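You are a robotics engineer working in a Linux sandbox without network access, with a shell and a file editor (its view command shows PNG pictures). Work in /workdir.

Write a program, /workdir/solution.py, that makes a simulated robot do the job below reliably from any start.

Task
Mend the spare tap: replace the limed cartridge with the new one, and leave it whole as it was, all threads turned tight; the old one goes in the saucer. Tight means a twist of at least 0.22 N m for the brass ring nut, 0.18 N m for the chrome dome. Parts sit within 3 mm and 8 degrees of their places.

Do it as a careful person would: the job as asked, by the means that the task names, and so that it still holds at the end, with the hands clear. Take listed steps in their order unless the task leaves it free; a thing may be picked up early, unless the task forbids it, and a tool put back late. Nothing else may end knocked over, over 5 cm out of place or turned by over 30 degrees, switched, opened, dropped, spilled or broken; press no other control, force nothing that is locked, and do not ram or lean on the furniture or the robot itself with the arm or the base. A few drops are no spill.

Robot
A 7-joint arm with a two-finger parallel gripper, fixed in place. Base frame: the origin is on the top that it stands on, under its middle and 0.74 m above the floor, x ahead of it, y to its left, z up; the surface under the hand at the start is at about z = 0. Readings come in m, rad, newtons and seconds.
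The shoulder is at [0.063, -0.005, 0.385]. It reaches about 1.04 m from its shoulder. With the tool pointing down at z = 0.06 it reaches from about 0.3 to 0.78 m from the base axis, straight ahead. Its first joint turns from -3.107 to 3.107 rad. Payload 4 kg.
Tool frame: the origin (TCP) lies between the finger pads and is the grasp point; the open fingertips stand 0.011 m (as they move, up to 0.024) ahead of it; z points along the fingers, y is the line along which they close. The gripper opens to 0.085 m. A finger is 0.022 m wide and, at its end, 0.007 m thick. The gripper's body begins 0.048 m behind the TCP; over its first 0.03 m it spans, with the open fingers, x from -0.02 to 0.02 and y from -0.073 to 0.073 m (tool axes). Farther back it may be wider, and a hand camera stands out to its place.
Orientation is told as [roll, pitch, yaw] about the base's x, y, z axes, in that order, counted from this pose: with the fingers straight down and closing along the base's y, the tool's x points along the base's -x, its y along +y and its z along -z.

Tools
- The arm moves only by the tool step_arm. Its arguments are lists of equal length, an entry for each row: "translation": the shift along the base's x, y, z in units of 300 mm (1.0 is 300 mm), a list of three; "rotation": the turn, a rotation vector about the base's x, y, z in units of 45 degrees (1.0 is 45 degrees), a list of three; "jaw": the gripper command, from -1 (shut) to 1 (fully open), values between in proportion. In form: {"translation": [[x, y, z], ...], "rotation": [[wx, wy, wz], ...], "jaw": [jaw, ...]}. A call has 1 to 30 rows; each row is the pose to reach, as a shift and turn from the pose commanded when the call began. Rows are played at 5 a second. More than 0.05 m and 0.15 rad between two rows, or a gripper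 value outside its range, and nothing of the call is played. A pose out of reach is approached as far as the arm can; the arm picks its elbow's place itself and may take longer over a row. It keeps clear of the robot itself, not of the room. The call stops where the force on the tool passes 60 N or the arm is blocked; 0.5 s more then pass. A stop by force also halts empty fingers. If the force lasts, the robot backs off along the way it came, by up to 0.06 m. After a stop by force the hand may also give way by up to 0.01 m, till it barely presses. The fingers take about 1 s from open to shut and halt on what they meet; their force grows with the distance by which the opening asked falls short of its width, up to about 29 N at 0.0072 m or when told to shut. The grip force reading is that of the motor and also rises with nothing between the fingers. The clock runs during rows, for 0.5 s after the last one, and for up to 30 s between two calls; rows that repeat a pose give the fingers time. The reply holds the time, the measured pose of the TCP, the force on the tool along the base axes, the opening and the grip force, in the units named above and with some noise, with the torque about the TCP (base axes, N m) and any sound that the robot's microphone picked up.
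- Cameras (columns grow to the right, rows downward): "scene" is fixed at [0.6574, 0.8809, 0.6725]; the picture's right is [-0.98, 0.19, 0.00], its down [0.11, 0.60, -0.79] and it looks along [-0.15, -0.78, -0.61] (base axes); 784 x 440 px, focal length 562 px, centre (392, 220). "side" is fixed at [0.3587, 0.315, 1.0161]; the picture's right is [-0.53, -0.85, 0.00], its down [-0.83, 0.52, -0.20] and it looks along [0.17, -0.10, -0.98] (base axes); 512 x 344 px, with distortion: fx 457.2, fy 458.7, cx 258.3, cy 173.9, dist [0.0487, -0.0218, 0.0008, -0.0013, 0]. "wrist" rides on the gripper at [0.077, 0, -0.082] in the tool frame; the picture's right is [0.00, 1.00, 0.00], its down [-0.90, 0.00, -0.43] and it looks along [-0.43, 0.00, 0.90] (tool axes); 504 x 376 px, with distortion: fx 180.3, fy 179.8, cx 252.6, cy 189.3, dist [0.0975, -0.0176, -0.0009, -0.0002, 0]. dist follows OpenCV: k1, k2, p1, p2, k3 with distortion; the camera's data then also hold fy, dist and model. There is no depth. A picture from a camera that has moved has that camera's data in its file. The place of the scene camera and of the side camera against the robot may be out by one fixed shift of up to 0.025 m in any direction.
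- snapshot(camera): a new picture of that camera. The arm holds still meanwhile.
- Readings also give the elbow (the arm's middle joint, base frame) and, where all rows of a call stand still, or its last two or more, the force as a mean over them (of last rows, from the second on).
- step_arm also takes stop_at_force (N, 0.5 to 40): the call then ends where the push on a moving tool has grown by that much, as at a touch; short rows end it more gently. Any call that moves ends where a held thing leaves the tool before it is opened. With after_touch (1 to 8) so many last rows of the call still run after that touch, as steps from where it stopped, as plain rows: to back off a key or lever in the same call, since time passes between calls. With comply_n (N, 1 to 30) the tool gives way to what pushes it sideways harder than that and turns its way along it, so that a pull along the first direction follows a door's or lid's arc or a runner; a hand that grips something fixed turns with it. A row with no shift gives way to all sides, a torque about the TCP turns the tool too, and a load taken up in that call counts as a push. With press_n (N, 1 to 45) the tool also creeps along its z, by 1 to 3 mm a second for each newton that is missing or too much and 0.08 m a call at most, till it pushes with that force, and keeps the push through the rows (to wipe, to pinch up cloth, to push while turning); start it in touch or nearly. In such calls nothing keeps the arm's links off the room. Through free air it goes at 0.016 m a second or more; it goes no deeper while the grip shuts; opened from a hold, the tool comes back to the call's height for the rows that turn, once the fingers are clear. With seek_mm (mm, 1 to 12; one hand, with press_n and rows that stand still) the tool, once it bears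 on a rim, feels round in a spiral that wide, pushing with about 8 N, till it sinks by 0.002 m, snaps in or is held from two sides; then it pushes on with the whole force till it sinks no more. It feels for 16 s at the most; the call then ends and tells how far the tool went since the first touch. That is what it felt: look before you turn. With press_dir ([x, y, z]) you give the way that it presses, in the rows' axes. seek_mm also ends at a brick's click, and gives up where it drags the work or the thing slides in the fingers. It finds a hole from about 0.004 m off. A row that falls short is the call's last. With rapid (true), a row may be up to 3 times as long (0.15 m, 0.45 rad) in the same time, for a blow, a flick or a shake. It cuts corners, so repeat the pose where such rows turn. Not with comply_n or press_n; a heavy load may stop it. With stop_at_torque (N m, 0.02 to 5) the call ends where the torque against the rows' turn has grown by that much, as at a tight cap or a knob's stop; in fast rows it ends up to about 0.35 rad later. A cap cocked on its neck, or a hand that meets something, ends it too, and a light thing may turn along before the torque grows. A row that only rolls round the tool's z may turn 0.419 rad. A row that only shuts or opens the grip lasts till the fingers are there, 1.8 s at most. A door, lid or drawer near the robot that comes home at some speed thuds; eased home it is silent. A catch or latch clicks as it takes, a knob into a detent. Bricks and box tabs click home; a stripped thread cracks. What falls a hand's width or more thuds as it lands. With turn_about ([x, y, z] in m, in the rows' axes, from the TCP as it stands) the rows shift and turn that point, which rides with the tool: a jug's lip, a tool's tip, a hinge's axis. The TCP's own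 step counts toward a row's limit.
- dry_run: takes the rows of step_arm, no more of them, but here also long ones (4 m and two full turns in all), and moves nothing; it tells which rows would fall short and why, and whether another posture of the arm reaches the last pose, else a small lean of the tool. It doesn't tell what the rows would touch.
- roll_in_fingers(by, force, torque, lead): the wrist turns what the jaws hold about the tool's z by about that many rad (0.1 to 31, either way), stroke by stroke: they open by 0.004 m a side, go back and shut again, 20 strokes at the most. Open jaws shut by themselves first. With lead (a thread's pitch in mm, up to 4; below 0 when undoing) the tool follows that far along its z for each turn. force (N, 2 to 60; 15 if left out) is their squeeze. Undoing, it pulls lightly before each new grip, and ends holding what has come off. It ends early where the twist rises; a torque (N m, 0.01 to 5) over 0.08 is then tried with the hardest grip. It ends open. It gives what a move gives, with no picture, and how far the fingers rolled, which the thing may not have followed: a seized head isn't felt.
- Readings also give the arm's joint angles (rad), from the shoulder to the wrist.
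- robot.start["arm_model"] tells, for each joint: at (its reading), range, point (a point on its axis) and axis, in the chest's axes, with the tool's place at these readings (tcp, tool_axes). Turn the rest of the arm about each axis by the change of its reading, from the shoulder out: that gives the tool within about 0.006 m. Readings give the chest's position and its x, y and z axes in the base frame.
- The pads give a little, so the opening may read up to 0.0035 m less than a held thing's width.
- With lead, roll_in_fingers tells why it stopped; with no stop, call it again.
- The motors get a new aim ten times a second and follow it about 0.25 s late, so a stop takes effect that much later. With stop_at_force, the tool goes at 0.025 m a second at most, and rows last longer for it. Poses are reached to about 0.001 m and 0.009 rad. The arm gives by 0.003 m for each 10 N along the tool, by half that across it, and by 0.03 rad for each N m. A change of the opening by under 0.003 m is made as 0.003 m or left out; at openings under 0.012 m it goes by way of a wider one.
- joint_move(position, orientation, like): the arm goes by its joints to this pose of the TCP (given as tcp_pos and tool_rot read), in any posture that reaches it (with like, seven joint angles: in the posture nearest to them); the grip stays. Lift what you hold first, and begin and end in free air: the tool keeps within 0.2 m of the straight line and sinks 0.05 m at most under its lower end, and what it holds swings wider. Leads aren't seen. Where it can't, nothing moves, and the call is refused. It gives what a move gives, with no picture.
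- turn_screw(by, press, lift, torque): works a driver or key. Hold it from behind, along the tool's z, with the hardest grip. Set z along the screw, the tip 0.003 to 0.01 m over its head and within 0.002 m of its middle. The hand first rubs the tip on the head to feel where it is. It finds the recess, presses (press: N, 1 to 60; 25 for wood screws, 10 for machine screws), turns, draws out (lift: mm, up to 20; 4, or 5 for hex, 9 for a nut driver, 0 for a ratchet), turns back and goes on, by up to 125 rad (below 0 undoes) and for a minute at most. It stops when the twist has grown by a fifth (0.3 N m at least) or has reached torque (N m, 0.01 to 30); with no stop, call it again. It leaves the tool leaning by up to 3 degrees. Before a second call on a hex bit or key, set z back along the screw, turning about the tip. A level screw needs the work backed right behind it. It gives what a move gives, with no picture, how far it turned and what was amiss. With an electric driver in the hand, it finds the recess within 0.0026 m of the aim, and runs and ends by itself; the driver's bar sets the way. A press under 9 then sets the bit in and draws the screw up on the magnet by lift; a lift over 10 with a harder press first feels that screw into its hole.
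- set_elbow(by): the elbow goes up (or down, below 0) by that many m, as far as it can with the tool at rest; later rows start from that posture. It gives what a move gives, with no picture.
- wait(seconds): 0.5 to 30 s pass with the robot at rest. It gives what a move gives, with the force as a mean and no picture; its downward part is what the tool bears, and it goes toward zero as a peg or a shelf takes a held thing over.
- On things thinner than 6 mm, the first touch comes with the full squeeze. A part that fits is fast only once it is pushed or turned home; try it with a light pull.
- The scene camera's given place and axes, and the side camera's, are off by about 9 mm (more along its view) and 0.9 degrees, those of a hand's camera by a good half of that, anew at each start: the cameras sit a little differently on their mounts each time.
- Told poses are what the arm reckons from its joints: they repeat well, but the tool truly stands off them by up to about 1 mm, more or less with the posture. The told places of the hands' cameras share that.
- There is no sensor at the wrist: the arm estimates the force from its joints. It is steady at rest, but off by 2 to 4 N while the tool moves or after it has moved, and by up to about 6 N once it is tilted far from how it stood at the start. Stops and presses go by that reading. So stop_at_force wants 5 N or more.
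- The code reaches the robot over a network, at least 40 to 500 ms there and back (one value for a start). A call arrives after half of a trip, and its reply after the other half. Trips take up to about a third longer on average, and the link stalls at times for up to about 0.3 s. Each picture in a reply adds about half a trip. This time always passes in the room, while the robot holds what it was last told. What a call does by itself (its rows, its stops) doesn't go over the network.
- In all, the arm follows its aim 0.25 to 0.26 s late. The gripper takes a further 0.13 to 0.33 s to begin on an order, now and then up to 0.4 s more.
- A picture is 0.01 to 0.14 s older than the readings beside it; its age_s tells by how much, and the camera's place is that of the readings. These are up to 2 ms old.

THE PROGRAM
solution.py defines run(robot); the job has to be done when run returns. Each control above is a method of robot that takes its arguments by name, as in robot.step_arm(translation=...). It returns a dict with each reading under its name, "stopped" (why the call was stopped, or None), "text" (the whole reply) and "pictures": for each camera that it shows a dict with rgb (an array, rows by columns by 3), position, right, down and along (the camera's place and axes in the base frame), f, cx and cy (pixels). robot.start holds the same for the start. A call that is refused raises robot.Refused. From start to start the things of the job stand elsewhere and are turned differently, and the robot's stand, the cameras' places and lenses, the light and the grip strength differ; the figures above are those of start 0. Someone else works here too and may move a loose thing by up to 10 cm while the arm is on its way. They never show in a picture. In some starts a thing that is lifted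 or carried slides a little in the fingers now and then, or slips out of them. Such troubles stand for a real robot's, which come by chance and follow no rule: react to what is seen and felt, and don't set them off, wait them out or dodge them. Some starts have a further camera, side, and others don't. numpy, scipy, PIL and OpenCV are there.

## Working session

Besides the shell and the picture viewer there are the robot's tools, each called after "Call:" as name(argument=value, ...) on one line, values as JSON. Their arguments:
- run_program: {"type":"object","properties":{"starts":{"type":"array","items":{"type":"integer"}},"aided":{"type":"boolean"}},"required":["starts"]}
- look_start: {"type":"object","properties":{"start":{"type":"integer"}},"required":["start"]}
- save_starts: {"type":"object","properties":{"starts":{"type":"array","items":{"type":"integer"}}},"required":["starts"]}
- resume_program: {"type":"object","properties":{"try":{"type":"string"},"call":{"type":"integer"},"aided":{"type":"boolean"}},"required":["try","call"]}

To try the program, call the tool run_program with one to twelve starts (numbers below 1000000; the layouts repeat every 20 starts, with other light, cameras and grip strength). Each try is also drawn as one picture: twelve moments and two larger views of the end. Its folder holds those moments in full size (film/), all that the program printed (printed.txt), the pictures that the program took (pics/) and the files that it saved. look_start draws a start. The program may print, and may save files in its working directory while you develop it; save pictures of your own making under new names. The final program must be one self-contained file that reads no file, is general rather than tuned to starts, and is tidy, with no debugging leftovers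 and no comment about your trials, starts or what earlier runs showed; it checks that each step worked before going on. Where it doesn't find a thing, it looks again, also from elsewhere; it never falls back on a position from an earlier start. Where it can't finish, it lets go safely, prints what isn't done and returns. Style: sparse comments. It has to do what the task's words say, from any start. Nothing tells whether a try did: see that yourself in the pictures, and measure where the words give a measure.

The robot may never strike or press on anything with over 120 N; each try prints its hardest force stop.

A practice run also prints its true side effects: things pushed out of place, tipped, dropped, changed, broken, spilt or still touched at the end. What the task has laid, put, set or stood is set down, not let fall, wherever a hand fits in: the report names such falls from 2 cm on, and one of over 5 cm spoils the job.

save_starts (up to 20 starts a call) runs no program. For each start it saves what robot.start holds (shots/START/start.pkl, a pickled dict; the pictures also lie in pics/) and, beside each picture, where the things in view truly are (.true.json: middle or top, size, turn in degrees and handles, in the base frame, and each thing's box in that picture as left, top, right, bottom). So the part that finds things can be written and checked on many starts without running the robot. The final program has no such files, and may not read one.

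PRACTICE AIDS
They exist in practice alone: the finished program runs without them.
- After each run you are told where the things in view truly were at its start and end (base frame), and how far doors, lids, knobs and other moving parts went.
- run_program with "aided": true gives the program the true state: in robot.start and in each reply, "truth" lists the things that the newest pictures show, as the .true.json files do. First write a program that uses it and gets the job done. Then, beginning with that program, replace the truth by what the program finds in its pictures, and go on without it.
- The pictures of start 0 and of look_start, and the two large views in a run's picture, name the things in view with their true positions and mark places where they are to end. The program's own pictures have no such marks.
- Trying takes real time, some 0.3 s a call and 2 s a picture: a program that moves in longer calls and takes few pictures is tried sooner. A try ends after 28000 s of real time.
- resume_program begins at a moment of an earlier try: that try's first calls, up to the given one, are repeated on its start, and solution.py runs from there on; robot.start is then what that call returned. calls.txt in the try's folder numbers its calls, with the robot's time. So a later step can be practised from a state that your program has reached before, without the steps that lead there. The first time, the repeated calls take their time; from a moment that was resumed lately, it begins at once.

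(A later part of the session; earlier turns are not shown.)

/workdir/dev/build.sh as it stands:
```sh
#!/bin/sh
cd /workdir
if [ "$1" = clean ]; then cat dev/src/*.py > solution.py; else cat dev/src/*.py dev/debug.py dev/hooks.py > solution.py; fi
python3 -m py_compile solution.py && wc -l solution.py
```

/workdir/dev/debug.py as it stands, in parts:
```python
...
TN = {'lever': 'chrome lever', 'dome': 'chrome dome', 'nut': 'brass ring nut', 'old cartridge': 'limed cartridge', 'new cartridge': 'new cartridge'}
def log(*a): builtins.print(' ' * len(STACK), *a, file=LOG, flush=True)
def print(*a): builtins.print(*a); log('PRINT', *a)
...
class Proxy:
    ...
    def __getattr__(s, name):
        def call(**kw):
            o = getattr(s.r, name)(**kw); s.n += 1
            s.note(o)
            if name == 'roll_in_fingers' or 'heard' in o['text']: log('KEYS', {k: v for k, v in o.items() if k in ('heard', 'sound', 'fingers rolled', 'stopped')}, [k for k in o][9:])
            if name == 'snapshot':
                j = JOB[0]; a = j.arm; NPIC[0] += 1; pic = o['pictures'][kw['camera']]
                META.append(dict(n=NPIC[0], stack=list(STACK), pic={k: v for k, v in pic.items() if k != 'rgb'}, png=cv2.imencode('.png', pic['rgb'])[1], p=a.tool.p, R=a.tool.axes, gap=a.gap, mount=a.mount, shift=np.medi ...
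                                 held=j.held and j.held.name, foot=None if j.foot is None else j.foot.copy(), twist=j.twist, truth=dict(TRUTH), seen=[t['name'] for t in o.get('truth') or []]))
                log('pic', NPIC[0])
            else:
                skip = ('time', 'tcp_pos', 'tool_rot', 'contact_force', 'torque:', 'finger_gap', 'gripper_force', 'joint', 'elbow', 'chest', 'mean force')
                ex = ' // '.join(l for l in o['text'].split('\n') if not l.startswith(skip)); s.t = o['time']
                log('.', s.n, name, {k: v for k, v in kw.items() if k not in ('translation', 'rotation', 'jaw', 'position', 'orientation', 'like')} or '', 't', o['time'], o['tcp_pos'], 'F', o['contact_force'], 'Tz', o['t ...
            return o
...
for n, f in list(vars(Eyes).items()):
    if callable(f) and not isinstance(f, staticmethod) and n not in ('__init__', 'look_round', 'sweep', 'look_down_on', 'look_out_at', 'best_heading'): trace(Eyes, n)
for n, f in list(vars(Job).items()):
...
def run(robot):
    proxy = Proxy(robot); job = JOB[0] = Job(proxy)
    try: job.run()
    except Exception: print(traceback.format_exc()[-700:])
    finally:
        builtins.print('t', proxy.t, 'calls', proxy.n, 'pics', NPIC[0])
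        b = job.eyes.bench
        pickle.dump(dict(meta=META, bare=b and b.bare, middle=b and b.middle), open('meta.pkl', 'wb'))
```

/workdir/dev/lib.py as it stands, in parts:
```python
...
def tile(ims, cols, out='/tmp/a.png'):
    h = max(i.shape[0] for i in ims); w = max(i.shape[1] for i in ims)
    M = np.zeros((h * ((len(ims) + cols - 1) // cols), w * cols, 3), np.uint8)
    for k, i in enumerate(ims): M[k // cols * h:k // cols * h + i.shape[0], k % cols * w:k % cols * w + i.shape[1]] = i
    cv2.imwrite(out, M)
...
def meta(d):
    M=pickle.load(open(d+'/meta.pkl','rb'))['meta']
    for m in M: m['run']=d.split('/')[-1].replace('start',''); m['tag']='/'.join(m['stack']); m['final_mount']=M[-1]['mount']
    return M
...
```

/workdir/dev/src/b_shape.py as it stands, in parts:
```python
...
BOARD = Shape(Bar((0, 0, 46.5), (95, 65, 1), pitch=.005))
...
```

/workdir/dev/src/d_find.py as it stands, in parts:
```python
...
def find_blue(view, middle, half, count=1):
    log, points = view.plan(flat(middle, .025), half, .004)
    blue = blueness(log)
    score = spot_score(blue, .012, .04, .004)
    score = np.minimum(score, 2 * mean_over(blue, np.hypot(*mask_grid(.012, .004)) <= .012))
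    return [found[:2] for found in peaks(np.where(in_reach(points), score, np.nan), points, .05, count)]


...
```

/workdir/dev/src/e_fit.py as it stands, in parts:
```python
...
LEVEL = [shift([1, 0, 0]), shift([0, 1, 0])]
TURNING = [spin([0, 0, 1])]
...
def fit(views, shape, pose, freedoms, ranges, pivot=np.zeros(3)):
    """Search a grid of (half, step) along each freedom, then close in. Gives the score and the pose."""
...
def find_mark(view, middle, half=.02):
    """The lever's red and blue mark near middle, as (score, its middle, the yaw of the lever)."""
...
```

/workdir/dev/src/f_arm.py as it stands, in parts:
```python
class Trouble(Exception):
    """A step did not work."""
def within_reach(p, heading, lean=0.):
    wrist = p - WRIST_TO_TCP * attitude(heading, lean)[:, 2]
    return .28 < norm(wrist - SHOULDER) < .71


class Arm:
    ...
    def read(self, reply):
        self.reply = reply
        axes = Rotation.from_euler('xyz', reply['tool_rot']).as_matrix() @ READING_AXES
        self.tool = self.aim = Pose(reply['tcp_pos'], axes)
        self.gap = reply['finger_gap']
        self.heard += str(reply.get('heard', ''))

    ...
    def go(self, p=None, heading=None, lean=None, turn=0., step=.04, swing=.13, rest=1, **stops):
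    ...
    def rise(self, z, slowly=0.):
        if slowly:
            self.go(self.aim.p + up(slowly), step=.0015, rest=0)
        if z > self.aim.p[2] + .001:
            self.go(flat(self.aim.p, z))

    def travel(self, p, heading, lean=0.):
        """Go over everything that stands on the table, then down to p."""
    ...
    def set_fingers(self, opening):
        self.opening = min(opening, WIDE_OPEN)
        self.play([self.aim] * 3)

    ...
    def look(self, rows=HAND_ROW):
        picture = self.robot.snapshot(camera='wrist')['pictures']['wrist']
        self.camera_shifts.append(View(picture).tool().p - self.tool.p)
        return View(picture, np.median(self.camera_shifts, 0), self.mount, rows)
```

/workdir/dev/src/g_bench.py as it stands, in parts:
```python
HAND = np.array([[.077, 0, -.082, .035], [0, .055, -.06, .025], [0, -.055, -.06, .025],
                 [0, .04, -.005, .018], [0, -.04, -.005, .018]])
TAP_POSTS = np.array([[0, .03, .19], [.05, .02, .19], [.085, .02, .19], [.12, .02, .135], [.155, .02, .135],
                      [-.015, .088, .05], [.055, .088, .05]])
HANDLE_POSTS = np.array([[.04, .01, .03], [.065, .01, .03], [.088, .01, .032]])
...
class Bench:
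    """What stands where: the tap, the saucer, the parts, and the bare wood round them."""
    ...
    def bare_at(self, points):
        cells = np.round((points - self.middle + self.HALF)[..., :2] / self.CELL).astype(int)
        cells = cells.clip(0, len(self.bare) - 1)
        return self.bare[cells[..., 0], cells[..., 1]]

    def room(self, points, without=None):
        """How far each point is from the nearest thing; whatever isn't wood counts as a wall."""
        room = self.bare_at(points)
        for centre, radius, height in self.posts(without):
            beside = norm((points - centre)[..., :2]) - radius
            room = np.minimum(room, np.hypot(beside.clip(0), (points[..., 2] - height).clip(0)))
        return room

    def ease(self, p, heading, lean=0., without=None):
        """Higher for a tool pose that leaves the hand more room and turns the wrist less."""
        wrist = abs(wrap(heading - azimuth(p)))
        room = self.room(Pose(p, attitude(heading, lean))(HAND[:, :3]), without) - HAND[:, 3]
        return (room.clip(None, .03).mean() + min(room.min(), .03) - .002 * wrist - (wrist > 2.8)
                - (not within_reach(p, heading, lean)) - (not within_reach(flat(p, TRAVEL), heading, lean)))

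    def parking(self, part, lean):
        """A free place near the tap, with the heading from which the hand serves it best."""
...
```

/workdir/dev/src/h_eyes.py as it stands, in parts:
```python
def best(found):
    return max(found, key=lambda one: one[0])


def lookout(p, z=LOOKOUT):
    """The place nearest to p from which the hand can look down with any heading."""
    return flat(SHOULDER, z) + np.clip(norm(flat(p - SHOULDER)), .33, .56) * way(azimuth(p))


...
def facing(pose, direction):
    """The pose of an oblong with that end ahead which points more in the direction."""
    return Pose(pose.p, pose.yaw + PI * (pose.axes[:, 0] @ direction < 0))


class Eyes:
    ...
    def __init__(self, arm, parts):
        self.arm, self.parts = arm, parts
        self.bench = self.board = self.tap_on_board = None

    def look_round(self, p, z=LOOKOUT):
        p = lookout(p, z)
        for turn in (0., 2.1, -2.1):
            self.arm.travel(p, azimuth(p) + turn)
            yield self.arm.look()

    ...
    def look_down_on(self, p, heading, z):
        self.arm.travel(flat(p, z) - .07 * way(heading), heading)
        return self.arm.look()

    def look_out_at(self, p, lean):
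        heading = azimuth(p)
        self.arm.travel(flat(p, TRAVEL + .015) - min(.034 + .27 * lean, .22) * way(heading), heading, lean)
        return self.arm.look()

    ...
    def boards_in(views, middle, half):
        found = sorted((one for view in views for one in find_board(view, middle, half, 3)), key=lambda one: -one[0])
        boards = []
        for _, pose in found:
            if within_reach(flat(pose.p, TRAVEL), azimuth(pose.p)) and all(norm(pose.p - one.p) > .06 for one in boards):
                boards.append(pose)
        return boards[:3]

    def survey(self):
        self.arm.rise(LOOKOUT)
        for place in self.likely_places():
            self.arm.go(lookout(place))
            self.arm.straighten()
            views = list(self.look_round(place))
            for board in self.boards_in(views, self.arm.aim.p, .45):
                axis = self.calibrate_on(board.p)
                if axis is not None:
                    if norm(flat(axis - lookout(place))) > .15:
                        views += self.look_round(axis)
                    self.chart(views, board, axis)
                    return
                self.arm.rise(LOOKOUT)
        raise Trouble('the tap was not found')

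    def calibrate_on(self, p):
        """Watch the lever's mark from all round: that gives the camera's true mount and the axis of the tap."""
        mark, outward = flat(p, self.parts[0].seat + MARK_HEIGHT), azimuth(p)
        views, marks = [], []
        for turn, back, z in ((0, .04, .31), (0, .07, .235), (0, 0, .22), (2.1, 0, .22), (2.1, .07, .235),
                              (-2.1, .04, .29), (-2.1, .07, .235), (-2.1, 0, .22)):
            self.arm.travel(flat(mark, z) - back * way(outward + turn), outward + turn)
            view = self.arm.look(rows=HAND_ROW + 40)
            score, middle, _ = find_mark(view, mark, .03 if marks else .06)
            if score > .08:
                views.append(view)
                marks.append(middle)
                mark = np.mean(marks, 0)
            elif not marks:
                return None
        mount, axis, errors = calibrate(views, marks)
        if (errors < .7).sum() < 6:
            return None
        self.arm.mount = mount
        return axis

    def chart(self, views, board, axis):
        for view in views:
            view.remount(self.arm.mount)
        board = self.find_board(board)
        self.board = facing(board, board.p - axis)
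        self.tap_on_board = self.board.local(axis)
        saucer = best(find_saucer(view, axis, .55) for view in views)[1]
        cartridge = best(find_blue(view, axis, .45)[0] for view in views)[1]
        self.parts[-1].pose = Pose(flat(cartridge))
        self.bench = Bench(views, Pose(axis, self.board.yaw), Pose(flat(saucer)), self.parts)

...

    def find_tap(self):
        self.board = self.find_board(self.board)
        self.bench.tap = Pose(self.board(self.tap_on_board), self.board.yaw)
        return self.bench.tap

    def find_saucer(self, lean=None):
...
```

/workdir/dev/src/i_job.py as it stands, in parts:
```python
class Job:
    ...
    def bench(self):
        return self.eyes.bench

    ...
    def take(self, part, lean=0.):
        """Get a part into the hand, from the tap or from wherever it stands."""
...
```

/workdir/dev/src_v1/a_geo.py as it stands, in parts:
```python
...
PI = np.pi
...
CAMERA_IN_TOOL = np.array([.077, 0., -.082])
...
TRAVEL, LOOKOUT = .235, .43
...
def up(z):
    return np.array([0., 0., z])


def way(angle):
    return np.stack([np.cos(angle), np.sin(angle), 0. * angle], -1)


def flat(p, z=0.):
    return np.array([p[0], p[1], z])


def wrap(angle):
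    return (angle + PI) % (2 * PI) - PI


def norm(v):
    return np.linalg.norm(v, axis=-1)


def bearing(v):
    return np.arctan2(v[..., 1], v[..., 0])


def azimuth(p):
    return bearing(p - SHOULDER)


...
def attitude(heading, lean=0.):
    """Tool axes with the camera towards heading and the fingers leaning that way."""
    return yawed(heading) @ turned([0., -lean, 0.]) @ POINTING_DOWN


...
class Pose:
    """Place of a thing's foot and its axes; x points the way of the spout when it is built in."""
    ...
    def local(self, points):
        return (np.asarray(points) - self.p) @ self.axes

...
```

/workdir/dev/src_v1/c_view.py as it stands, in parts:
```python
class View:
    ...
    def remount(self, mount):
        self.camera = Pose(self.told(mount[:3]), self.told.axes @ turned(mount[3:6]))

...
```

```bash
cd /workdir; sed -n 630,660p runs/024_start6/log.txt | cut -c1-250; grep -h "left the tool" runs/02[01]_*/log.txt | grep step_arm | cut -c1-330; cat > /tmp/t.py <<'EOF'
exec(open('/workdir/dev/lib.py').read())
M=meta('runs/024_start6'); ims=[]
for i,m in enumerate(M):
    if 'recover' in m['tag']:
        ims+=[cv2.imdecode(x['png'],1)[:,:,::-1] for x in M[i:i+6]]; break
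tile(ims,3)
EOF
python3 /tmp/t.py
```

```text
    . 311 step_arm  t 590.6 [0.524, 0.4034, 0.0648] F [0.4, 1.6, -0.6] Tz 0.1 gap 0.078 q7 -0.23 
    . 312 step_arm {'stop_at_force': 6.0} t 593.0 [0.5235, 0.4038, 0.0265] F [-0.9, -0.8, 0.4] Tz 0.13 gap 0.078 q7 -0.236 
    . 313 step_arm  t 595.0 [0.5236, 0.4039, 0.0268] F [0.3, -0.5, 1.5] Tz 0.17 gap 0.0536 q7 -0.232 
   > lift ()
    TRUTH held chrome dome ([0.524, 0.404, 0.028], -76.0, 0)
    . 314 step_arm  t 597.5 [0.524, 0.4041, 0.0354] F [0.7, -0.4, -0.7] Tz 0.22 gap 0.0536 q7 -0.23 
    TRUTH held chrome dome ([0.629, 0.341, 0.019], -173.0, 180)
    . 315 step_arm  t 599.2 [0.523, 0.4046, 0.203] F [-0.8, 0.7, 1.5] Tz -0.11 gap 0.0136 q7 -0.194 stopped in row 5: the held thing left the tool; the commanded pose is now the measured one
 PRINT fit the dome: the move was stopped (left the tool)
  pic 39
 > recover ()
  . 317 step_arm  t 601.5 [0.5226, 0.4048, 0.2026] F [-0.8, 0.6, 1.8] Tz -0.02 gap 0.0389 q7 -0.194 
  . 318 step_arm  t 602.8 [0.5232, 0.4044, 0.206] F [-0.4, 1.1, -0.1] Tz 0.0 gap 0.0389 q7 -0.192 
  . 319 step_arm  t 603.8 [0.5233, 0.4044, 0.2355] F [-0.4, 0.8, 0.3] Tz 0.07 gap 0.0389 q7 -0.182 
 > put_on ( dome)
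  > take ( dome)
   > find ( dome)
    > inspect ( dome P(0.5233 0.4049 0.0000 y76.1 t0))
     . 320 step_arm  t 605.1 [0.4703, 0.3586, 0.2351] F [0.0, 1.1, 0.5] Tz -0.09 gap 0.0389 q7 -0.225 
     . 321 step_arm  t 606.7 [0.4709, 0.359, 0.078] F [0.3, 0.3, 2.0] Tz 0.37 gap 0.0389 q7 -0.284 
     pic 40
     < fit (0.0925 P(0.5224 0.3969 0.0000 y76.1 t0)) cpu 0.1
    < inspect False cpu 0.1
    . 323 step_arm  t 608.9 [0.4708, 0.3588, 0.2604] F [-0.9, -0.6, 1.3] Tz 0.19 gap 0.0389 q7 -0.211 
    . 324 step_arm  t 610.0 [0.4835, 0.3698, 0.2599] F [-0.3, 0.7, 0.0] Tz 0.14 gap 0.0389 q7 -0.202 
    pic 41
    > spot (  dome)
     < fit (1.0524 P(0.6192 0.3500 0.0000 y76.1 t0)) cpu 0.6
    < spot (P(0.6192 0.3500 0.0000 y76.1 t0)) cpu 0.6
    > inspect ( dome P(0.6192 0.3500 0.0000 y76.1 t0))
     . 326 step_arm  t 614.1 [0.5717, 0.4021, 0.235] F [0.8, 1.7, -0.3] Tz 0.18 gap 0.0389 q7 -1.501 
    . 256 step_arm  t 395.2 [0.4327, 0.0849, 0.2118] F [-2.3, 0.9, -2.2] Tz 0.08 gap 0.0 q7 -0.052 stopped in row 4: the held thing left the tool; the commanded pose is now the measured one
    . 121 step_arm  t 212.2 [0.5434, 0.0613, 0.2356] F [1.3, 0.6, -0.5] Tz 0.08 gap 0.0331 q7 1.723 stopped in row 3: the held thing left the tool; the commanded pose is now the measured one
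```

View /tmp/a.png

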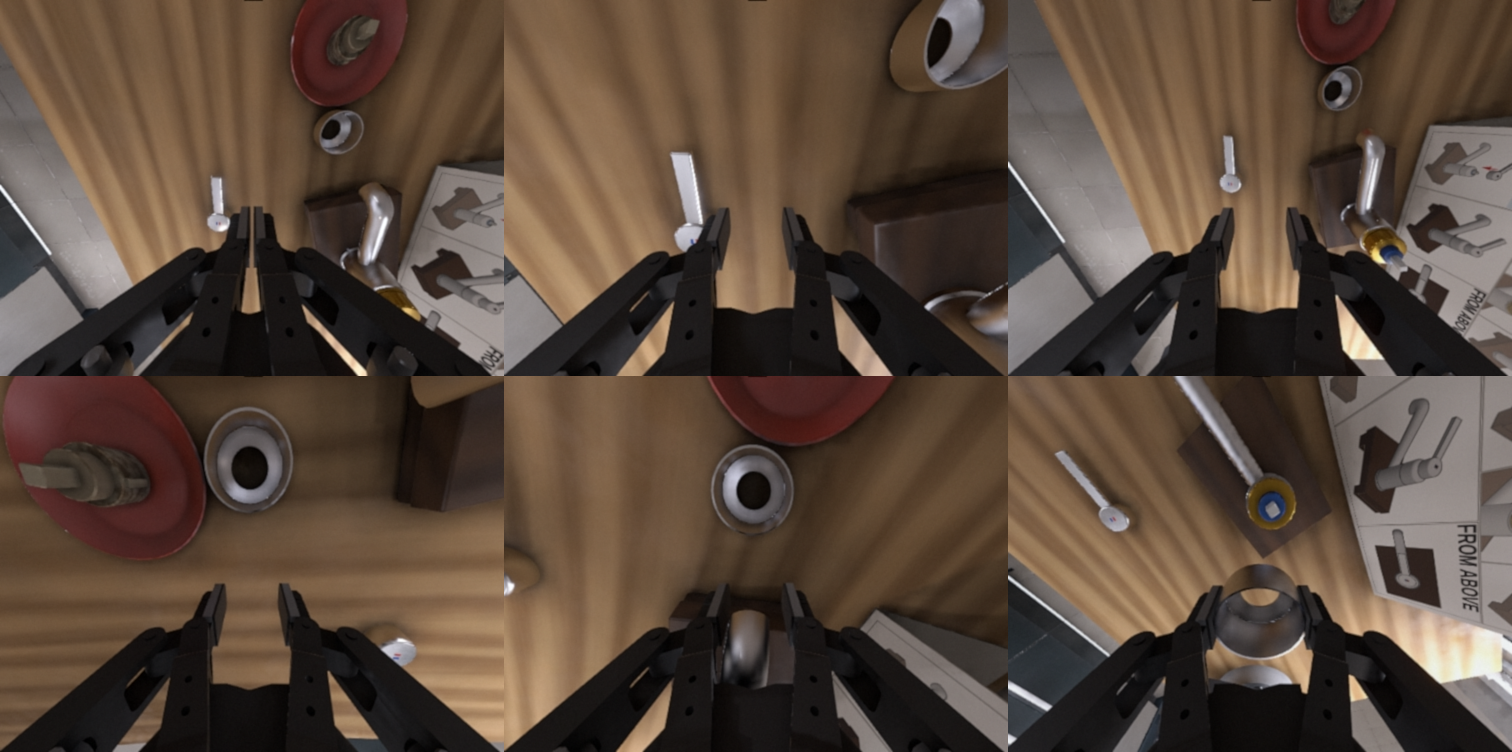

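Call:
run_program(starts=[20,21,22,23,25,27,29,30,32,33,36,37], aided=true)

```text
start 20: the program ran to its end; ended at 816 s after 384 calls; force stops 0; side effects: none; picture: runs/025_start20/film.png
truly, at the start (base frame, m): spare tap body middle [0.511, 0.238, 0.067], turned -106.0 degrees; new cartridge middle [0.401, 0.024, 0.033], turned -150.0 degrees; chrome dome middle [0.498, 0.193, 0.137], turned -106.0 degrees; chrome lever middle [0.508, 0.228, 0.173], turned -106.0 degrees; scrap top [0.772, 0.331, 0.005], turned -108.0 degrees
truly, at the end (base frame, m): spare tap body middle [0.51, 0.238, 0.067], turned -106.0 degrees; new cartridge middle [0.497, 0.192, 0.139], turned -105.0 degrees; chrome dome middle [0.497, 0.193, 0.137], turned -82.0 degrees; chrome lever middle [0.507, 0.228, 0.173], turned -106.0 degrees; limed cartridge middle [0.769, 0.33, 0.038], turned -155.0 degrees; scrap top [0.772, 0.331, 0.005], turned -108.0 degrees; spare tap leaflet middle [0.585, -0.141, 0.133], turned -146.0 degrees
Done.
t 816.0 calls 384 pics 48

start 21: the program ran to its end; ended at 564 s after 329 calls; force stops 0; side effects: none; picture: runs/025_start21/film.png
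truly, at the start (base frame, m): spare tap body middle [0.468, -0.118, 0.067], turned 149.0 degrees; new cartridge middle [0.21, -0.195, 0.033], turned 170.0 degrees; chrome dome middle [0.428, -0.094, 0.137], turned 149.0 degrees; chrome lever middle [0.459, -0.113, 0.173], turned 149.0 degrees; scrap top [0.738, -0.199, 0.005], turned 170.0 degrees; spare tap leaflet middle [0.262, -0.4, 0.133], turned -175.0 degrees
truly, at the end (base frame, m): spare tap body middle [0.468, -0.118, 0.067], turned 149.0 degrees; new cartridge middle [0.426, -0.094, 0.139], turned 149.0 degrees; brass ring nut middle [0.317, 0.09, 0.01], turned 105.0 degrees; chrome dome middle [0.618, -0.024, 0.019], turned -174.0 degrees; chrome lever middle [0.534, 0.071, 0.016], turned -171.0 degrees; limed cartridge middle [0.737, -0.2, 0.038], turned 164.0 degrees; scrap top [0.738, -0.199, 0.005], turned 170.0 degrees; saucer middle [0.738, -0.199, 0.011], turned 170.0 degrees; spare tap leaflet middle [0.262, -0.4, 0.133], turned -175.0 degrees
fit the nut: the move was stopped (left the tool)
fit the nut: the move was stopped (left the tool)
Not done: fit the nut; fit the dome; fit the lever
t 564.0 calls 329 pics 44

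start 22: the program ran to its end; ended at 847 s after 450 calls; force stops 1, the hardest at 68 N; side effects: none; picture: runs/025_start22/film.png
truly, at the start (base frame, m): spare tap body middle [0.61, 0.098, 0.067], turned -137.0 degrees; new cartridge middle [0.432, 0.038, 0.033], turned -129.0 degrees; chrome dome middle [0.576, 0.066, 0.137], turned -137.0 degrees; chrome lever middle [0.602, 0.091, 0.173], turned -137.0 degrees; scrap top [0.809, 0.334, 0.005], turned -114.0 degrees
truly, at the end (base frame, m): spare tap body middle [0.61, 0.098, 0.067], turned -137.0 degrees; new cartridge middle [0.575, 0.065, 0.139], turned -137.0 degrees; brass ring nut middle [0.576, 0.066, 0.133], turned 156.0 degrees; chrome dome middle [0.576, 0.066, 0.137], turned -113.0 degrees; chrome lever middle [0.268, -0.102, 0.016], turned 53.0 degrees; limed cartridge middle [0.805, 0.332, 0.038], turned -156.0 degrees; scrap top [0.809, 0.334, 0.005], turned -114.0 degrees; spare tap leaflet middle [0.634, -0.165, 0.133], turned -134.0 degrees; saucer middle [0.809, 0.334, 0.011], turned -114.0 degrees
fit the lever: the move was stopped (left the tool)
fit the lever: the move was stopped (passed its limit)
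Not done: fit the lever
t 846.6 calls 450 pics 69

start 23: the program ran to its end; ended at 755 s after 391 calls; force stops 0; side effects: none; picture: runs/025_start23/film.png
truly, at the start (base frame, m): spare tap body middle [0.554, 0.108, 0.067], turned -104.0 degrees; new cartridge middle [0.358, -0.034, 0.033], turned -140.0 degrees; chrome dome middle [0.543, 0.063, 0.137], turned -104.0 degrees; chrome lever middle [0.551, 0.098, 0.173], turned -104.0 degrees; scrap top [0.737, 0.27, 0.005], turned -133.0 degrees
truly, at the end (base frame, m): spare tap body middle [0.554, 0.108, 0.067], turned -104.0 degrees; new cartridge middle [0.542, 0.062, 0.139], turned -104.0 degrees; chrome dome middle [0.543, 0.063, 0.137], turned -88.0 degrees; chrome lever middle [0.551, 0.098, 0.173], turned -103.0 degrees; limed cartridge middle [0.735, 0.269, 0.038], turned -158.0 degrees; scrap top [0.737, 0.27, 0.005], turned -133.0 degrees; spare tap leaflet middle [0.561, -0.225, 0.133], turned -136.0 degrees
Done.
t 754.6 calls 391 pics 48

start 25: the program ran to its end; ended at 796 s after 398 calls; force stops 0; side effects: none; picture: runs/025_start25/film.png
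truly, at the start (base frame, m): spare tap body middle [0.051, 0.497, 0.067], turned -113.0 degrees; new cartridge middle [0.131, 0.251, 0.033], turned -73.0 degrees; chrome dome middle [0.032, 0.454, 0.137], turned -113.0 degrees; chrome lever middle [0.046, 0.488, 0.173], turned -113.0 degrees; scrap top [0.139, 0.793, 0.005], turned -55.0 degrees; spare tap leaflet middle [0.335, 0.27, 0.133], turned -93.0 degrees
truly, at the end (base frame, m): spare tap body middle [0.051, 0.497, 0.067], turned -113.0 degrees; new cartridge middle [0.032, 0.453, 0.139], turned -113.0 degrees; chrome dome middle [0.032, 0.454, 0.137], turned -79.0 degrees; chrome lever middle [0.046, 0.488, 0.173], turned -113.0 degrees; limed cartridge middle [0.139, 0.791, 0.038], turned -96.0 degrees; scrap top [0.139, 0.793, 0.005], turned -55.0 degrees; spare tap leaflet middle [0.335, 0.27, 0.133], turned -93.0 degrees
Done.
t 795.9 calls 398 pics 47

start 27: the program ran to its end; ended at 1037 s after 459 calls; force stops 0; side effects: none; picture: runs/025_start27/film.png
truly, at the start (base frame, m): spare tap body middle [0.494, 0.279, 0.067], turned -122.0 degrees; new cartridge middle [0.389, 0.064, 0.033], turned -137.0 degrees; chrome dome middle [0.47, 0.239, 0.137], turned -122.0 degrees; chrome lever middle [0.489, 0.27, 0.173], turned -122.0 degrees; scrap top [0.774, 0.367, 0.005], turned -159.0 degrees
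truly, at the end (base frame, m): spare tap body middle [0.494, 0.278, 0.067], turned -121.0 degrees; new cartridge middle [0.469, 0.237, 0.139], turned -121.0 degrees; chrome dome middle [0.47, 0.238, 0.137], turned -105.0 degrees; chrome lever middle [0.488, 0.269, 0.173], turned -121.0 degrees; limed cartridge middle [0.772, 0.365, 0.038], turned -153.0 degrees; scrap top [0.774, 0.367, 0.005], turned -159.0 degrees; spare tap leaflet middle [0.569, -0.067, 0.133], turned -129.0 degrees
find the things: the board of the tap was not found
Done.
t 1036.6 calls 459 pics 77

start 29: the program ran to its end; ended at 796 s after 396 calls; force stops 0; side effects: none; picture: runs/025_start29/film.png
truly, at the start (base frame, m): spare tap body middle [0.524, 0.342, 0.067], turned -157.0 degrees; new cartridge middle [0.393, 0.127, 0.033], turned -119.0 degrees; chrome dome middle [0.481, 0.324, 0.137], turned -157.0 degrees; chrome lever middle [0.515, 0.338, 0.173], turned -157.0 degrees; scrap top [0.748, 0.484, 0.005], turned -130.0 degrees
truly, at the end (base frame, m): spare tap body middle [0.524, 0.342, 0.067], turned -157.0 degrees; new cartridge middle [0.48, 0.324, 0.139], turned -156.0 degrees; chrome dome middle [0.481, 0.324, 0.137], turned -114.0 degrees; chrome lever middle [0.515, 0.338, 0.173], turned -158.0 degrees; limed cartridge middle [0.747, 0.483, 0.038], turned -145.0 degrees; scrap top [0.748, 0.484, 0.005], turned -130.0 degrees; spare tap leaflet middle [0.583, -0.008, 0.133], turned -130.0 degrees
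Done.
t 795.7 calls 396 pics 51

start 30: the program ran to its end; ended at 994 s after 477 calls; force stops 0; side effects: none; picture: runs/025_start30/film.png
truly, at the start (base frame, m): spare tap body middle [0.588, 0.194, 0.067], turned -139.0 degrees; new cartridge middle [0.432, 0.098, 0.033], turned -145.0 degrees; chrome dome middle [0.553, 0.164, 0.137], turned -139.0 degrees; chrome lever middle [0.58, 0.187, 0.173], turned -139.0 degrees; scrap top [0.815, 0.447, 0.005], turned -146.0 degrees; spare tap leaflet middle [0.724, -0.001, 0.133], turned -139.0 degrees
truly, at the end (base frame, m): spare tap body middle [0.588, 0.194, 0.067], turned -139.0 degrees; new cartridge middle [0.552, 0.163, 0.139], turned -139.0 degrees; chrome dome middle [0.552, 0.164, 0.137], turned -133.0 degrees; chrome lever middle [0.58, 0.187, 0.173], turned -140.0 degrees; limed cartridge middle [0.813, 0.447, 0.038], turned -149.0 degrees; scrap top [0.815, 0.447, 0.005], turned -146.0 degrees; spare tap leaflet middle [0.724, -0.001, 0.133], turned -139.0 degrees
find the things: the board of the tap was not found
Done.
t 993.7 calls 477 pics 80

start 32: the program ran to its end; ended at 860 s after 381 calls; force stops 0; side effects: none; picture: runs/025_start32/film.png
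truly, at the start (base frame, m): spare tap body middle [0.622, 0.269, 0.067], turned 158.0 degrees; new cartridge middle [0.455, 0.068, 0.033], turned -134.0 degrees; chrome dome middle [0.578, 0.287, 0.137], turned 158.0 degrees; chrome lever middle [0.612, 0.273, 0.173], turned 158.0 degrees; scrap top [0.776, 0.402, 0.005], turned -140.0 degrees; spare tap leaflet middle [0.752, -0.035, 0.133], turned -133.0 degrees
truly, at the end (base frame, m): spare tap body middle [0.622, 0.269, 0.067], turned 158.0 degrees; new cartridge middle [0.578, 0.288, 0.139], turned 158.0 degrees; chrome dome middle [0.579, 0.287, 0.137], turned 165.0 degrees; chrome lever middle [0.612, 0.274, 0.173], turned 159.0 degrees; limed cartridge middle [0.773, 0.4, 0.038], turned -150.0 degrees; scrap top [0.776, 0.402, 0.005], turned -140.0 degrees; saucer middle [0.776, 0.402, 0.011], turned -140.0 degrees; spare tap leaflet middle [0.752, -0.035, 0.133], turned -133.0 degrees
Done.
t 859.6 calls 381 pics 48

start 33: the program ran to its end; ended at 771 s after 394 calls; force stops 0; side effects: none; picture: runs/025_start33/film.png
truly, at the start (base frame, m): spare tap body middle [0.583, 0.227, 0.067], turned -126.0 degrees; new cartridge middle [0.41, 0.093, 0.033], turned -128.0 degrees; chrome dome middle [0.556, 0.189, 0.137], turned -126.0 degrees; chrome lever middle [0.577, 0.219, 0.173], turned -126.0 degrees; scrap top [0.776, 0.39, 0.005], turned -129.0 degrees
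truly, at the end (base frame, m): spare tap body middle [0.583, 0.227, 0.067], turned -126.0 degrees; new cartridge middle [0.555, 0.189, 0.139], turned -127.0 degrees; chrome dome middle [0.556, 0.189, 0.137], turned -158.0 degrees; chrome lever middle [0.577, 0.218, 0.173], turned -127.0 degrees; limed cartridge middle [0.774, 0.388, 0.038], turned -151.0 degrees; scrap top [0.776, 0.39, 0.005], turned -129.0 degrees; spare tap leaflet middle [0.736, 0.06, 0.133], turned -132.0 degrees
Done.
t 770.5 calls 394 pics 48

start 36: the program ran to its end; ended at 763 s after 382 calls; force stops 0; side effects: none; picture: runs/025_start36/film.png
truly, at the start (base frame, m): spare tap body middle [0.552, 0.129, 0.067], turned -91.0 degrees; new cartridge middle [0.409, -0.007, 0.033], turned -119.0 degrees; chrome dome middle [0.552, 0.082, 0.137], turned -91.0 degrees; chrome lever middle [0.552, 0.119, 0.173], turned -91.0 degrees; scrap top [0.743, 0.342, 0.005], turned -134.0 degrees; spare tap leaflet middle [0.672, -0.111, 0.133], turned -134.0 degrees
truly, at the end (base frame, m): spare tap body middle [0.552, 0.129, 0.067], turned -91.0 degrees; new cartridge middle [0.552, 0.081, 0.139], turned -91.0 degrees; chrome dome middle [0.552, 0.082, 0.137], turned -169.0 degrees; chrome lever middle [0.552, 0.118, 0.173], turned -91.0 degrees; limed cartridge middle [0.742, 0.341, 0.038], turned -154.0 degrees; scrap top [0.743, 0.342, 0.005], turned -134.0 degrees; spare tap leaflet middle [0.672, -0.111, 0.133], turned -134.0 degrees
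Done.
t 762.6 calls 382 pics 48

start 37: the program ran to its end; ended at 765 s after 386 calls; force stops 0; side effects: none; picture: runs/025_start37/film.png
truly, at the start (base frame, m): spare tap body middle [0.494, 0.314, 0.067], turned -113.0 degrees; new cartridge middle [0.376, 0.177, 0.033], turned -142.0 degrees; chrome dome middle [0.476, 0.271, 0.137], turned -113.0 degrees; chrome lever middle [0.49, 0.305, 0.173], turned -113.0 degrees; scrap top [0.686, 0.472, 0.005], turned -131.0 degrees
truly, at the end (base frame, m): spare tap body middle [0.494, 0.314, 0.067], turned -113.0 degrees; new cartridge middle [0.476, 0.27, 0.139], turned -112.0 degrees; chrome dome middle [0.476, 0.271, 0.137], turned -101.0 degrees; chrome lever middle [0.491, 0.305, 0.173], turned -113.0 degrees; limed cartridge middle [0.684, 0.471, 0.038], turned -143.0 degrees; scrap top [0.686, 0.472, 0.005], turned -131.0 degrees; spare tap leaflet middle [0.687, 0.093, 0.133], turned -136.0 degrees
Done.
t 764.7 calls 386 pics 48
```

```bash
cd /workdir; python3 dev/events.py 025 | cut -c1-150; for s in 27 30; do grep -A22 "> find_board" runs/025_start$s/log.txt | grep -v "step_arm\|pic " | head -14 | cut -c1-140; done
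```

```text
025_start20
    take_off nut/bring#214 SLIDE dr0 dz-3 tilt1 (z 0.235>0.099)
025_start21
    put_on new/lift#271 SLIDE dr-0 dz-3 tilt0 (z 0.083>0.235)
    put_on nut/insert#312 SLIDE dr165 dz-216 tilt0 (z 0.240>0.240)
    !fit the nut: the move was stopped (left the tool)
    !fit the nut: the move was stopped (left the tool)
    !Not done: fit the nut; fit the dome; fit the lever
025_start22
    take_off lever/bring#63 SLIDE dr1 dz-3 tilt4 (z 0.094>0.026)
    put_on dome/insert#328 SLIDE dr0 dz-5 tilt0 (z 0.240>0.240)
    put_on lever/insert#369 SLIDE dr264 dz-214 tilt0 (z 0.240>0.239)
    !fit the lever: the move was stopped (left the tool)
    !fit the lever: the move was stopped (passed its limit)
    !Not done: fit the lever
025_start23
025_start25
025_start27
    !find the things: the board of the tap was not found
025_start29
    put_on nut/inspect#278 MOVED brass ring nut [0.31  0.434 0.01 ]>[0.345 0.372 0.01 ] t0
    put_on lever/bring#385 SLIDE dr-1 dz4 tilt0 (z 0.183>0.177)
025_start30
    !find the things: the board of the tap was not found
    take_off nut/lift#296 SLIDE dr-0 dz-3 tilt0 (z 0.160>0.170)
025_start32
025_start33
    take_off lever/release#62 MOVED chrome lever [0.421 0.334 0.021]>[0.421 0.333 0.016] t0
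025_start36
    put_on new/lift#257 SLIDE dr0 dz-5 tilt1 (z 0.082>0.235)
025_start37
    > find_board ( P(0.4960 0.2405 0.0000 y45.0 t0))
     < fit (0.3901 P(0.4861 0.2419 0.0000 y48.7 t0)) cpu 0.1
     < fit (0.4046 P(0.4922 0.2083 0.0000 y14.9 t0)) cpu 0.0
     < fit (0.3108 P(0.4889 0.2145 0.0000 y19.0 t0)) cpu 0.1
     < fit (0.2450 P(0.4839 0.2232 0.0000 y-4.8 t0)) cpu 0.0
     < fit (0.3734 P(0.4836 0.2442 0.0000 y49.9 t0)) cpu 0.1
     < fit (0.2501 P(0.4845 0.2430 0.0000 y110.3 t0)) cpu 0.0
--
    > find_board ( P(0.4860 0.2505 0.0000 y52.5 t0))
     < fit (1.0449 P(0.4792 0.2554 0.0000 y58.6 t0)) cpu 0.1
     < fit (1.0444 P(0.4792 0.2554 0.0000 y58.6 t0)) cpu 0.0
     < fit (1.0039 P(0.4795 0.2556 0.0000 y58.6 t0)) cpu 0.1
     < fit (1.0041 P(0.4795 0.2555 0.0000 y58.5 t0)) cpu 0.0
    < find_board P(0.4795 0.2555 0.0000 y58.5 t0) cpu 1.7
    > find_board ( P(0.5214 0.1403 0.0000 y165.0 t0))
     < fit (0.2610 P(0.5312 0.1384 0.0000 y164.1 t0)) cpu 0.1
     < fit (0.3533 P(0.5094 0.0473 0.0000 y117.7 t0)) cpu 0.0
     < fit (0.3413 P(0.5148 0.1607 0.0000 y179.0 t0)) cpu 0.1
     < fit (0.3646 P(0.5100 0.0474 0.0000 y117.3 t0)) cpu 0.0
--
    > find_board ( P(0.5614 0.1703 0.0000 y37.5 t0))
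     < fit (0.7861 P(0.5683 0.1770 0.0000 y41.0 t0)) cpu 0.1
     < fit (0.3235 P(0.5363 0.1413 0.0000 y176.8 t0)) cpu 0.0
     < fit (0.7946 P(0.5683 0.1773 0.0000 y41.1 t0)) cpu 0.1
     < fit (0.3519 P(0.5355 0.1349 0.0000 y177.6 t0)) cpu 0.0
    < find_board P(0.5683 0.1773 0.0000 y41.1 t0) cpu 1.7
    < find_saucer (0.0629 [0.4381 0.0934 0.014 ]) cpu 0.1
    < find_saucer (0.5899 [0.8181 0.4484 0.014 ]) cpu 0.1
```

```bash
cd /workdir; for s in 21 22; do grep -B5 -A1 "left the tool;" runs/025_start$s/log.txt | cut -c1-170; echo; done; cat > /tmp/t.py <<'EOF'
exec(open('/workdir/dev/lib.py').read())
ims=[]
for s in (21,22):
  M=meta('runs/025_start%d'%s)
  for i,m in enumerate(M):
    if 'recover' in m['tag']:
        ims+=[cv2.imdecode(x['png'],1)[:,:,::-1] for x in M[i:i+3]]; break
tile(ims,3)
EOF
python3 /tmp/t.py
```

```text
   > find_tap ()
    > find_board ( P(0.4454 -0.1050 0.0000 y-31.0 t0))
     TRUTH held brass ring nut ([0.399, 0.106, 0.226], 93.0, 0)
     . 311 step_arm  t 533.7 [0.3984, 0.1061, 0.2401] F [-1.9, 0.0, -1.6] Tz -0.22 gap 0.0483 q7 -0.452 
     TRUTH held brass ring nut ([0.317, 0.09, 0.01], 105.0, 0)
     . 312 step_arm  t 535.4 [0.3799, -0.0633, 0.24] F [-1.7, 0.9, -0.5] Tz 0.07 gap 0.0189 q7 -0.344 stopped in row 5: the held thing left the tool; the commanded pose i
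 PRINT fit the nut: the move was stopped (left the tool)
--
    > inspect ( nut P(0.4024 -0.1140 0.0000 y-80.2 t0))
     . 322 step_arm  t 554.6 [0.4389, -0.0542, 0.2349] F [-2.1, 1.6, -0.7] Tz 0.07 gap 0.0444 q7 -2.025 
     . 323 step_arm  t 557.1 [0.4429, -0.0528, 0.0699] F [-0.6, 3.8, 23.7] Tz 0.24 gap 0.0444 q7 -2.056 
     pic 43
     < fit (0.5568 P(0.4185 -0.0962 0.0000 y-80.2 t0)) cpu 0.1
     . 325 step_arm  t 558.7 [0.4387, -0.0546, 0.1392] F [-2.3, 2.0, -1.0] Tz -0.16 gap 0.0428 q7 -2.07 stopped in row 3: the held thing left the tool; the commanded pose
 PRINT fit the nut: the move was stopped (left the tool)

   > find_tap ()
    > find_board ( P(0.5913 0.0792 0.0000 y43.3 t0))
     TRUTH held chrome lever ([0.448, 0.192, 0.232], -152.0, 0)
     . 368 step_arm  t 706.2 [0.4152, 0.1747, 0.2396] F [-1.8, 0.0, -3.2] Tz -0.07 gap 0.0422 q7 -0.431 
     TRUTH held chrome lever ([0.268, -0.102, 0.017], 53.0, 0)
     KEYS {'stopped': 'stopped in row 4: the held thing left the tool; the commanded pose is now the measured one', 'heard': 'thud'} ['joint angles', 'elbow', "joints all
     . 369 step_arm  t 707.4 [0.4989, 0.09, 0.2391] F [-0.2, 2.3, -2.1] Tz -0.01 gap 0.0 q7 -0.379 heard: thud // stopped in row 4: the held thing left the tool; the comm
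 PRINT fit the lever: the move was stopped (left the tool)
```

View /tmp/a.png

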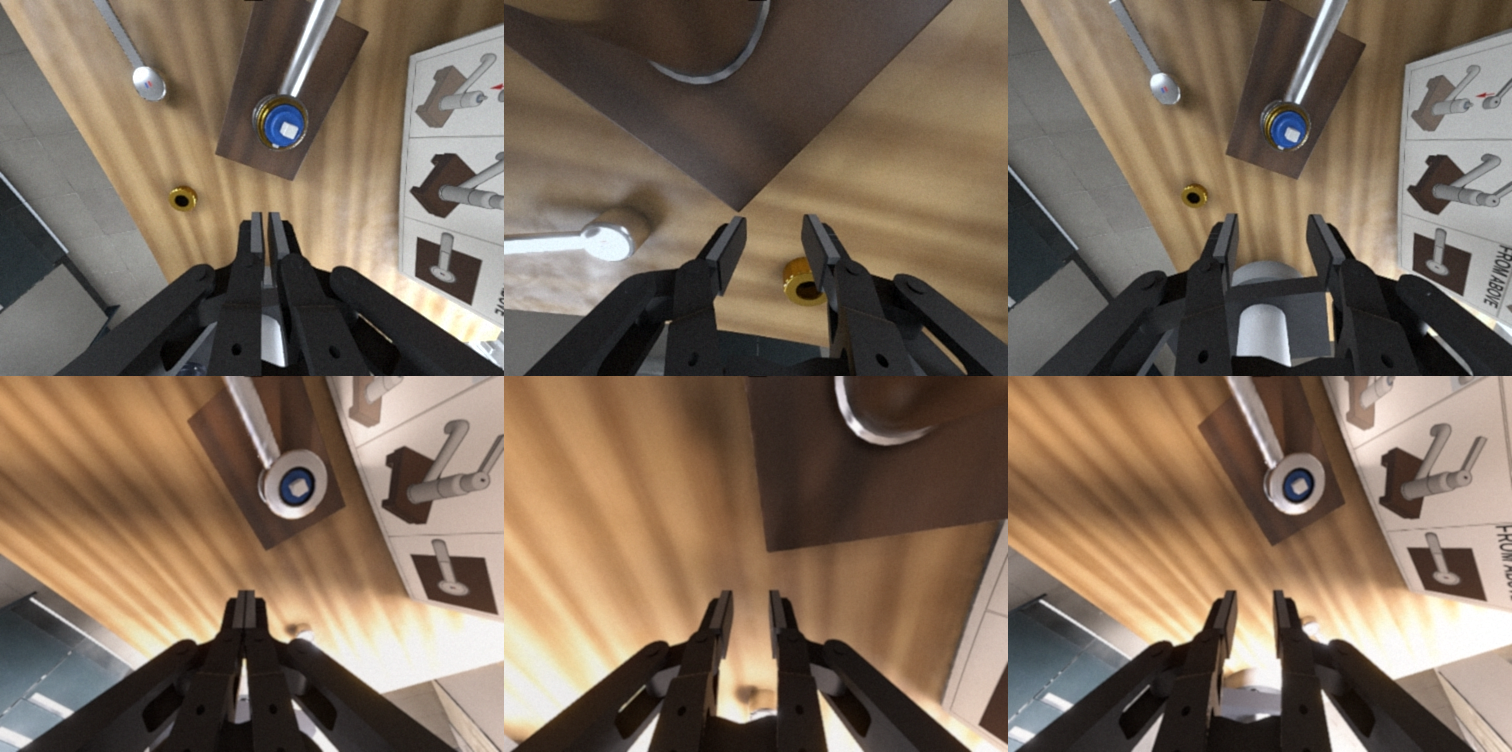

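```bash
cd /workdir && python3 - <<'EOF'
def sub(f,a,b,n=1):
    s=open('dev/src/'+f).read(); assert s.count(a)>=1,(f,a); open('dev/src/'+f,'w').write(s.replace(a,b,n))
sub('g_bench.py',"""                 [0, .04, -.005, .018], [0, -.04, -.005, .018]])
""","""                 [0, .04, -.005, .018], [0, -.04, -.005, .018]])
FOREARM = np.array([[0, 0, -.12, .05], [0, 0, -.2, .055], [0, 0, -.3, .065]])
""")
sub('g_bench.py',"        room = self.bare_at(points)\n","        room = np.hypot(self.bare_at(points), (points[..., 2] - .28).clip(0))\n")
sub('g_bench.py',"""    def ease(self""","""    def clear(self, p, heading, lean=0.):
        \"\"\"Whether the empty hand can come down to this pose without coming near anything.\"\"\"
        balls = np.r_[HAND, FOREARM]
        return (within_reach(p, heading, lean) and within_reach(flat(p, max(TRAVEL, p[2])), heading, lean)
                and (self.room(Pose(p, attitude(heading, lean))(balls[:, :3])) > balls[:, 3] + .005).all())

    def ease(self""")
sub('h_eyes.py',"""    def look_out_at(self""","""    def look_from(self, p, direction):
        \"\"\"A slanting picture of p from that side, as close as there is room for; None if there is none.\"\"\"
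        headings = sorted(direction + np.radians([45, 75, 105, -45, -75, -105]), key=lambda one: abs(wrap(one - azimuth(p))))
        for distance, heading in itertools.product((.17, .22, .28, .35, .45), headings):
            eye = p + distance * (.5 * way(direction) + up(.866))
            place = eye - attitude(heading) @ CAMERA_IN_TOOL
            if self.bench.clear(place, heading) and (self.bench.room(np.linspace(p, eye, 12)[3:]) > 0).all():
                self.arm.travel(place, heading)
                return self.arm.look()

    def look_from_round(self, p):
        views = []
        for direction in azimuth(p) + np.radians([180, 60, -60, 120, -120, 0, 150, -150]):
            if len(views) < 3 and (view := self.look_from(p, direction)):
                views.append(view)
        return views

    def look_out_at(self""")
# board guess from the mark
sub('h_eyes.py',"""                axis = self.calibrate_on(board.p)
                if axis is not None:
                    if norm(flat(axis - lookout(place))) > .15:
                        views += self.look_round(axis)
                    self.chart(views, board, axis)
                    return
""","""                if tap := self.calibrate_on(board.p):
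                    self.chart(views, tap)
                    return
""")
sub('h_eyes.py',"views, marks = [], []","views, marks, yaws = [], [], []")
sub('h_eyes.py',"score, middle, _ = find_mark(view, mark, .03","score, middle, yaw = find_mark(view, mark, .03")
sub('h_eyes.py',"                marks.append(middle)\n","                marks.append(middle)\n                yaws.append(yaw)\n")
sub('h_eyes.py',"        return axis\n","        return Pose(axis, bearing(way(np.array(yaws)).sum(0)))\n")
s=open('dev/src/h_eyes.py').read()
a=s.index("    def chart("); b=s.index("    def find_tap(")
s=s[:a]+'''    def chart(self, views, tap):
        self.board = self.find_board(Pose(tap([.02, 0., 0.]), tap.yaw))
        self.tap_on_board = self.board.local(tap.p)
        self.overview = list(self.look_round(tap.p))
        for view in views:
            view.remount(self.arm.mount)
        views = views + self.overview
        saucer = best(find_saucer(view, tap.p, .55) for view in views)[1]
        cartridge = best(find_blue(view, tap.p, .45)[0] for view in views)[1]
        self.parts[-1].pose = Pose(flat(cartridge))
        self.bench = Bench(views, Pose(tap.p, self.board.yaw), Pose(flat(saucer)), self.parts)

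    def find_board(self, guess):
        """The board, always seen from the same side, so that a small move of it shows truly."""
        for _ in range(5):
            view = self.look_down_on(guess.p, azimuth(guess.p), TRAVEL + .005)
            guesses = [guess, fit([view], BOARD, guess, LEVEL, [(.12, .003)] * 2)[1]] + self.boards_in([view], guess.p, .22)
            score, board = best(fit([view], BOARD, pose, LEVEL + TURNING, [(.012, .002), (.012, .002), (.14, .02)])
                                for pose in guesses)
            if score < .45:
                board = (self.boards_in(list(self.look_round(guess.p)), guess.p, .3) + [guess])[0]
            elif norm(board.p - guess.p) < .004:
                return facing(board, guess.axes[:, 0])
            guess = facing(board, guess.axes[:, 0])
        raise Trouble('the board of the tap was not found')

'''+s[b:]
s=s.replace("self.bench = self.board = self.tap_on_board = None","self.bench = self.board = self.tap_on_board = self.overview = None")
open('dev/src/h_eyes.py','w').write(s)
f='/workdir/dev/debug.py'; s=open(f).read()
s=s.replace("'look_out_at', ","'look_out_at', 'look_from', ").replace("            if name == 'roll_in_fingers' or 'heard' in o['text']: log('KEYS', {k: v for k, v in o.items() if k in ('heard', 'sound', 'fingers rolled', 'stopped')}, [k for k in o][9:])\n","")
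s=s.replace("pickle.dump(dict(meta=META,","pickle.dump(dict(meta=META, tap=b and (b.tap.p, b.tap.yaw), saucer=b and b.saucer.p,")
open(f,'w').write(s)
EOF
cat > dev/hooks.py <<'EOF'
def toss(job, rng, p):
    arm, part = job.arm, job.held
    d = way(rng.uniform(0, 2 * PI)) * .05
    z = rng.uniform(.13, .235) if part.grip < .05 else rng.uniform(.17, .235)
    h = azimuth(p) + rng.uniform(-1, 1)
    arm.travel(flat(p - d, TRAVEL), h, rng.uniform(-.35, .35)); arm.go(flat(arm.aim.p, z))
    arm.opening = part.width + .01
    arm.go(arm.aim.p + 2 * d, step=.025, turn=rng.uniform(-.4, .4))
    job.held = None; part.pose = None; arm.set_fingers(.06); arm.rise(TRAVEL)
def experiment(job):
    rng = np.random.default_rng(int(job.arm.robot.start['tcp_pos'][0] * 1e4) + int(job.arm.robot.start['pictures']['wrist']['rgb'].sum()))
    job.survey(); eyes = job.eyes
    for part in (job.new, job.lever, job.dome, job.nut, job.old):
        try:
            job.take(part); p, _ = job.bench.parking(part, 0.); toss(job, rng, p); job.bench.taken.append(p)
        except Trouble as e:
            print(e); job.held = None; part.pose = None; job.arm.set_fingers(.08); job.arm.rise(TRAVEL)
    job.bench.taken.clear()
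    STACK.append('again'); list(eyes.look_round(job.bench.tap.p)); STACK.pop()
    for part in job.parts:
        t = TRUTH.get(TN[part.name])
        if t and t['centre'][2] > -.01:
            STACK.append('close ' + part.name); n = len(eyes.look_from_round(flat(np.array(t['centre']) + rng.normal(0, .007, 3), .015))); STACK.pop()
    builtins.print({p.name[:3]: (TRUTH[TN[p.name]]['centre'][2], TRUTH[TN[p.name]].get('tilt')) for p in job.parts})
Job.run = experiment
EOF
dev/build.sh
```

```text
1226 solution.py
```

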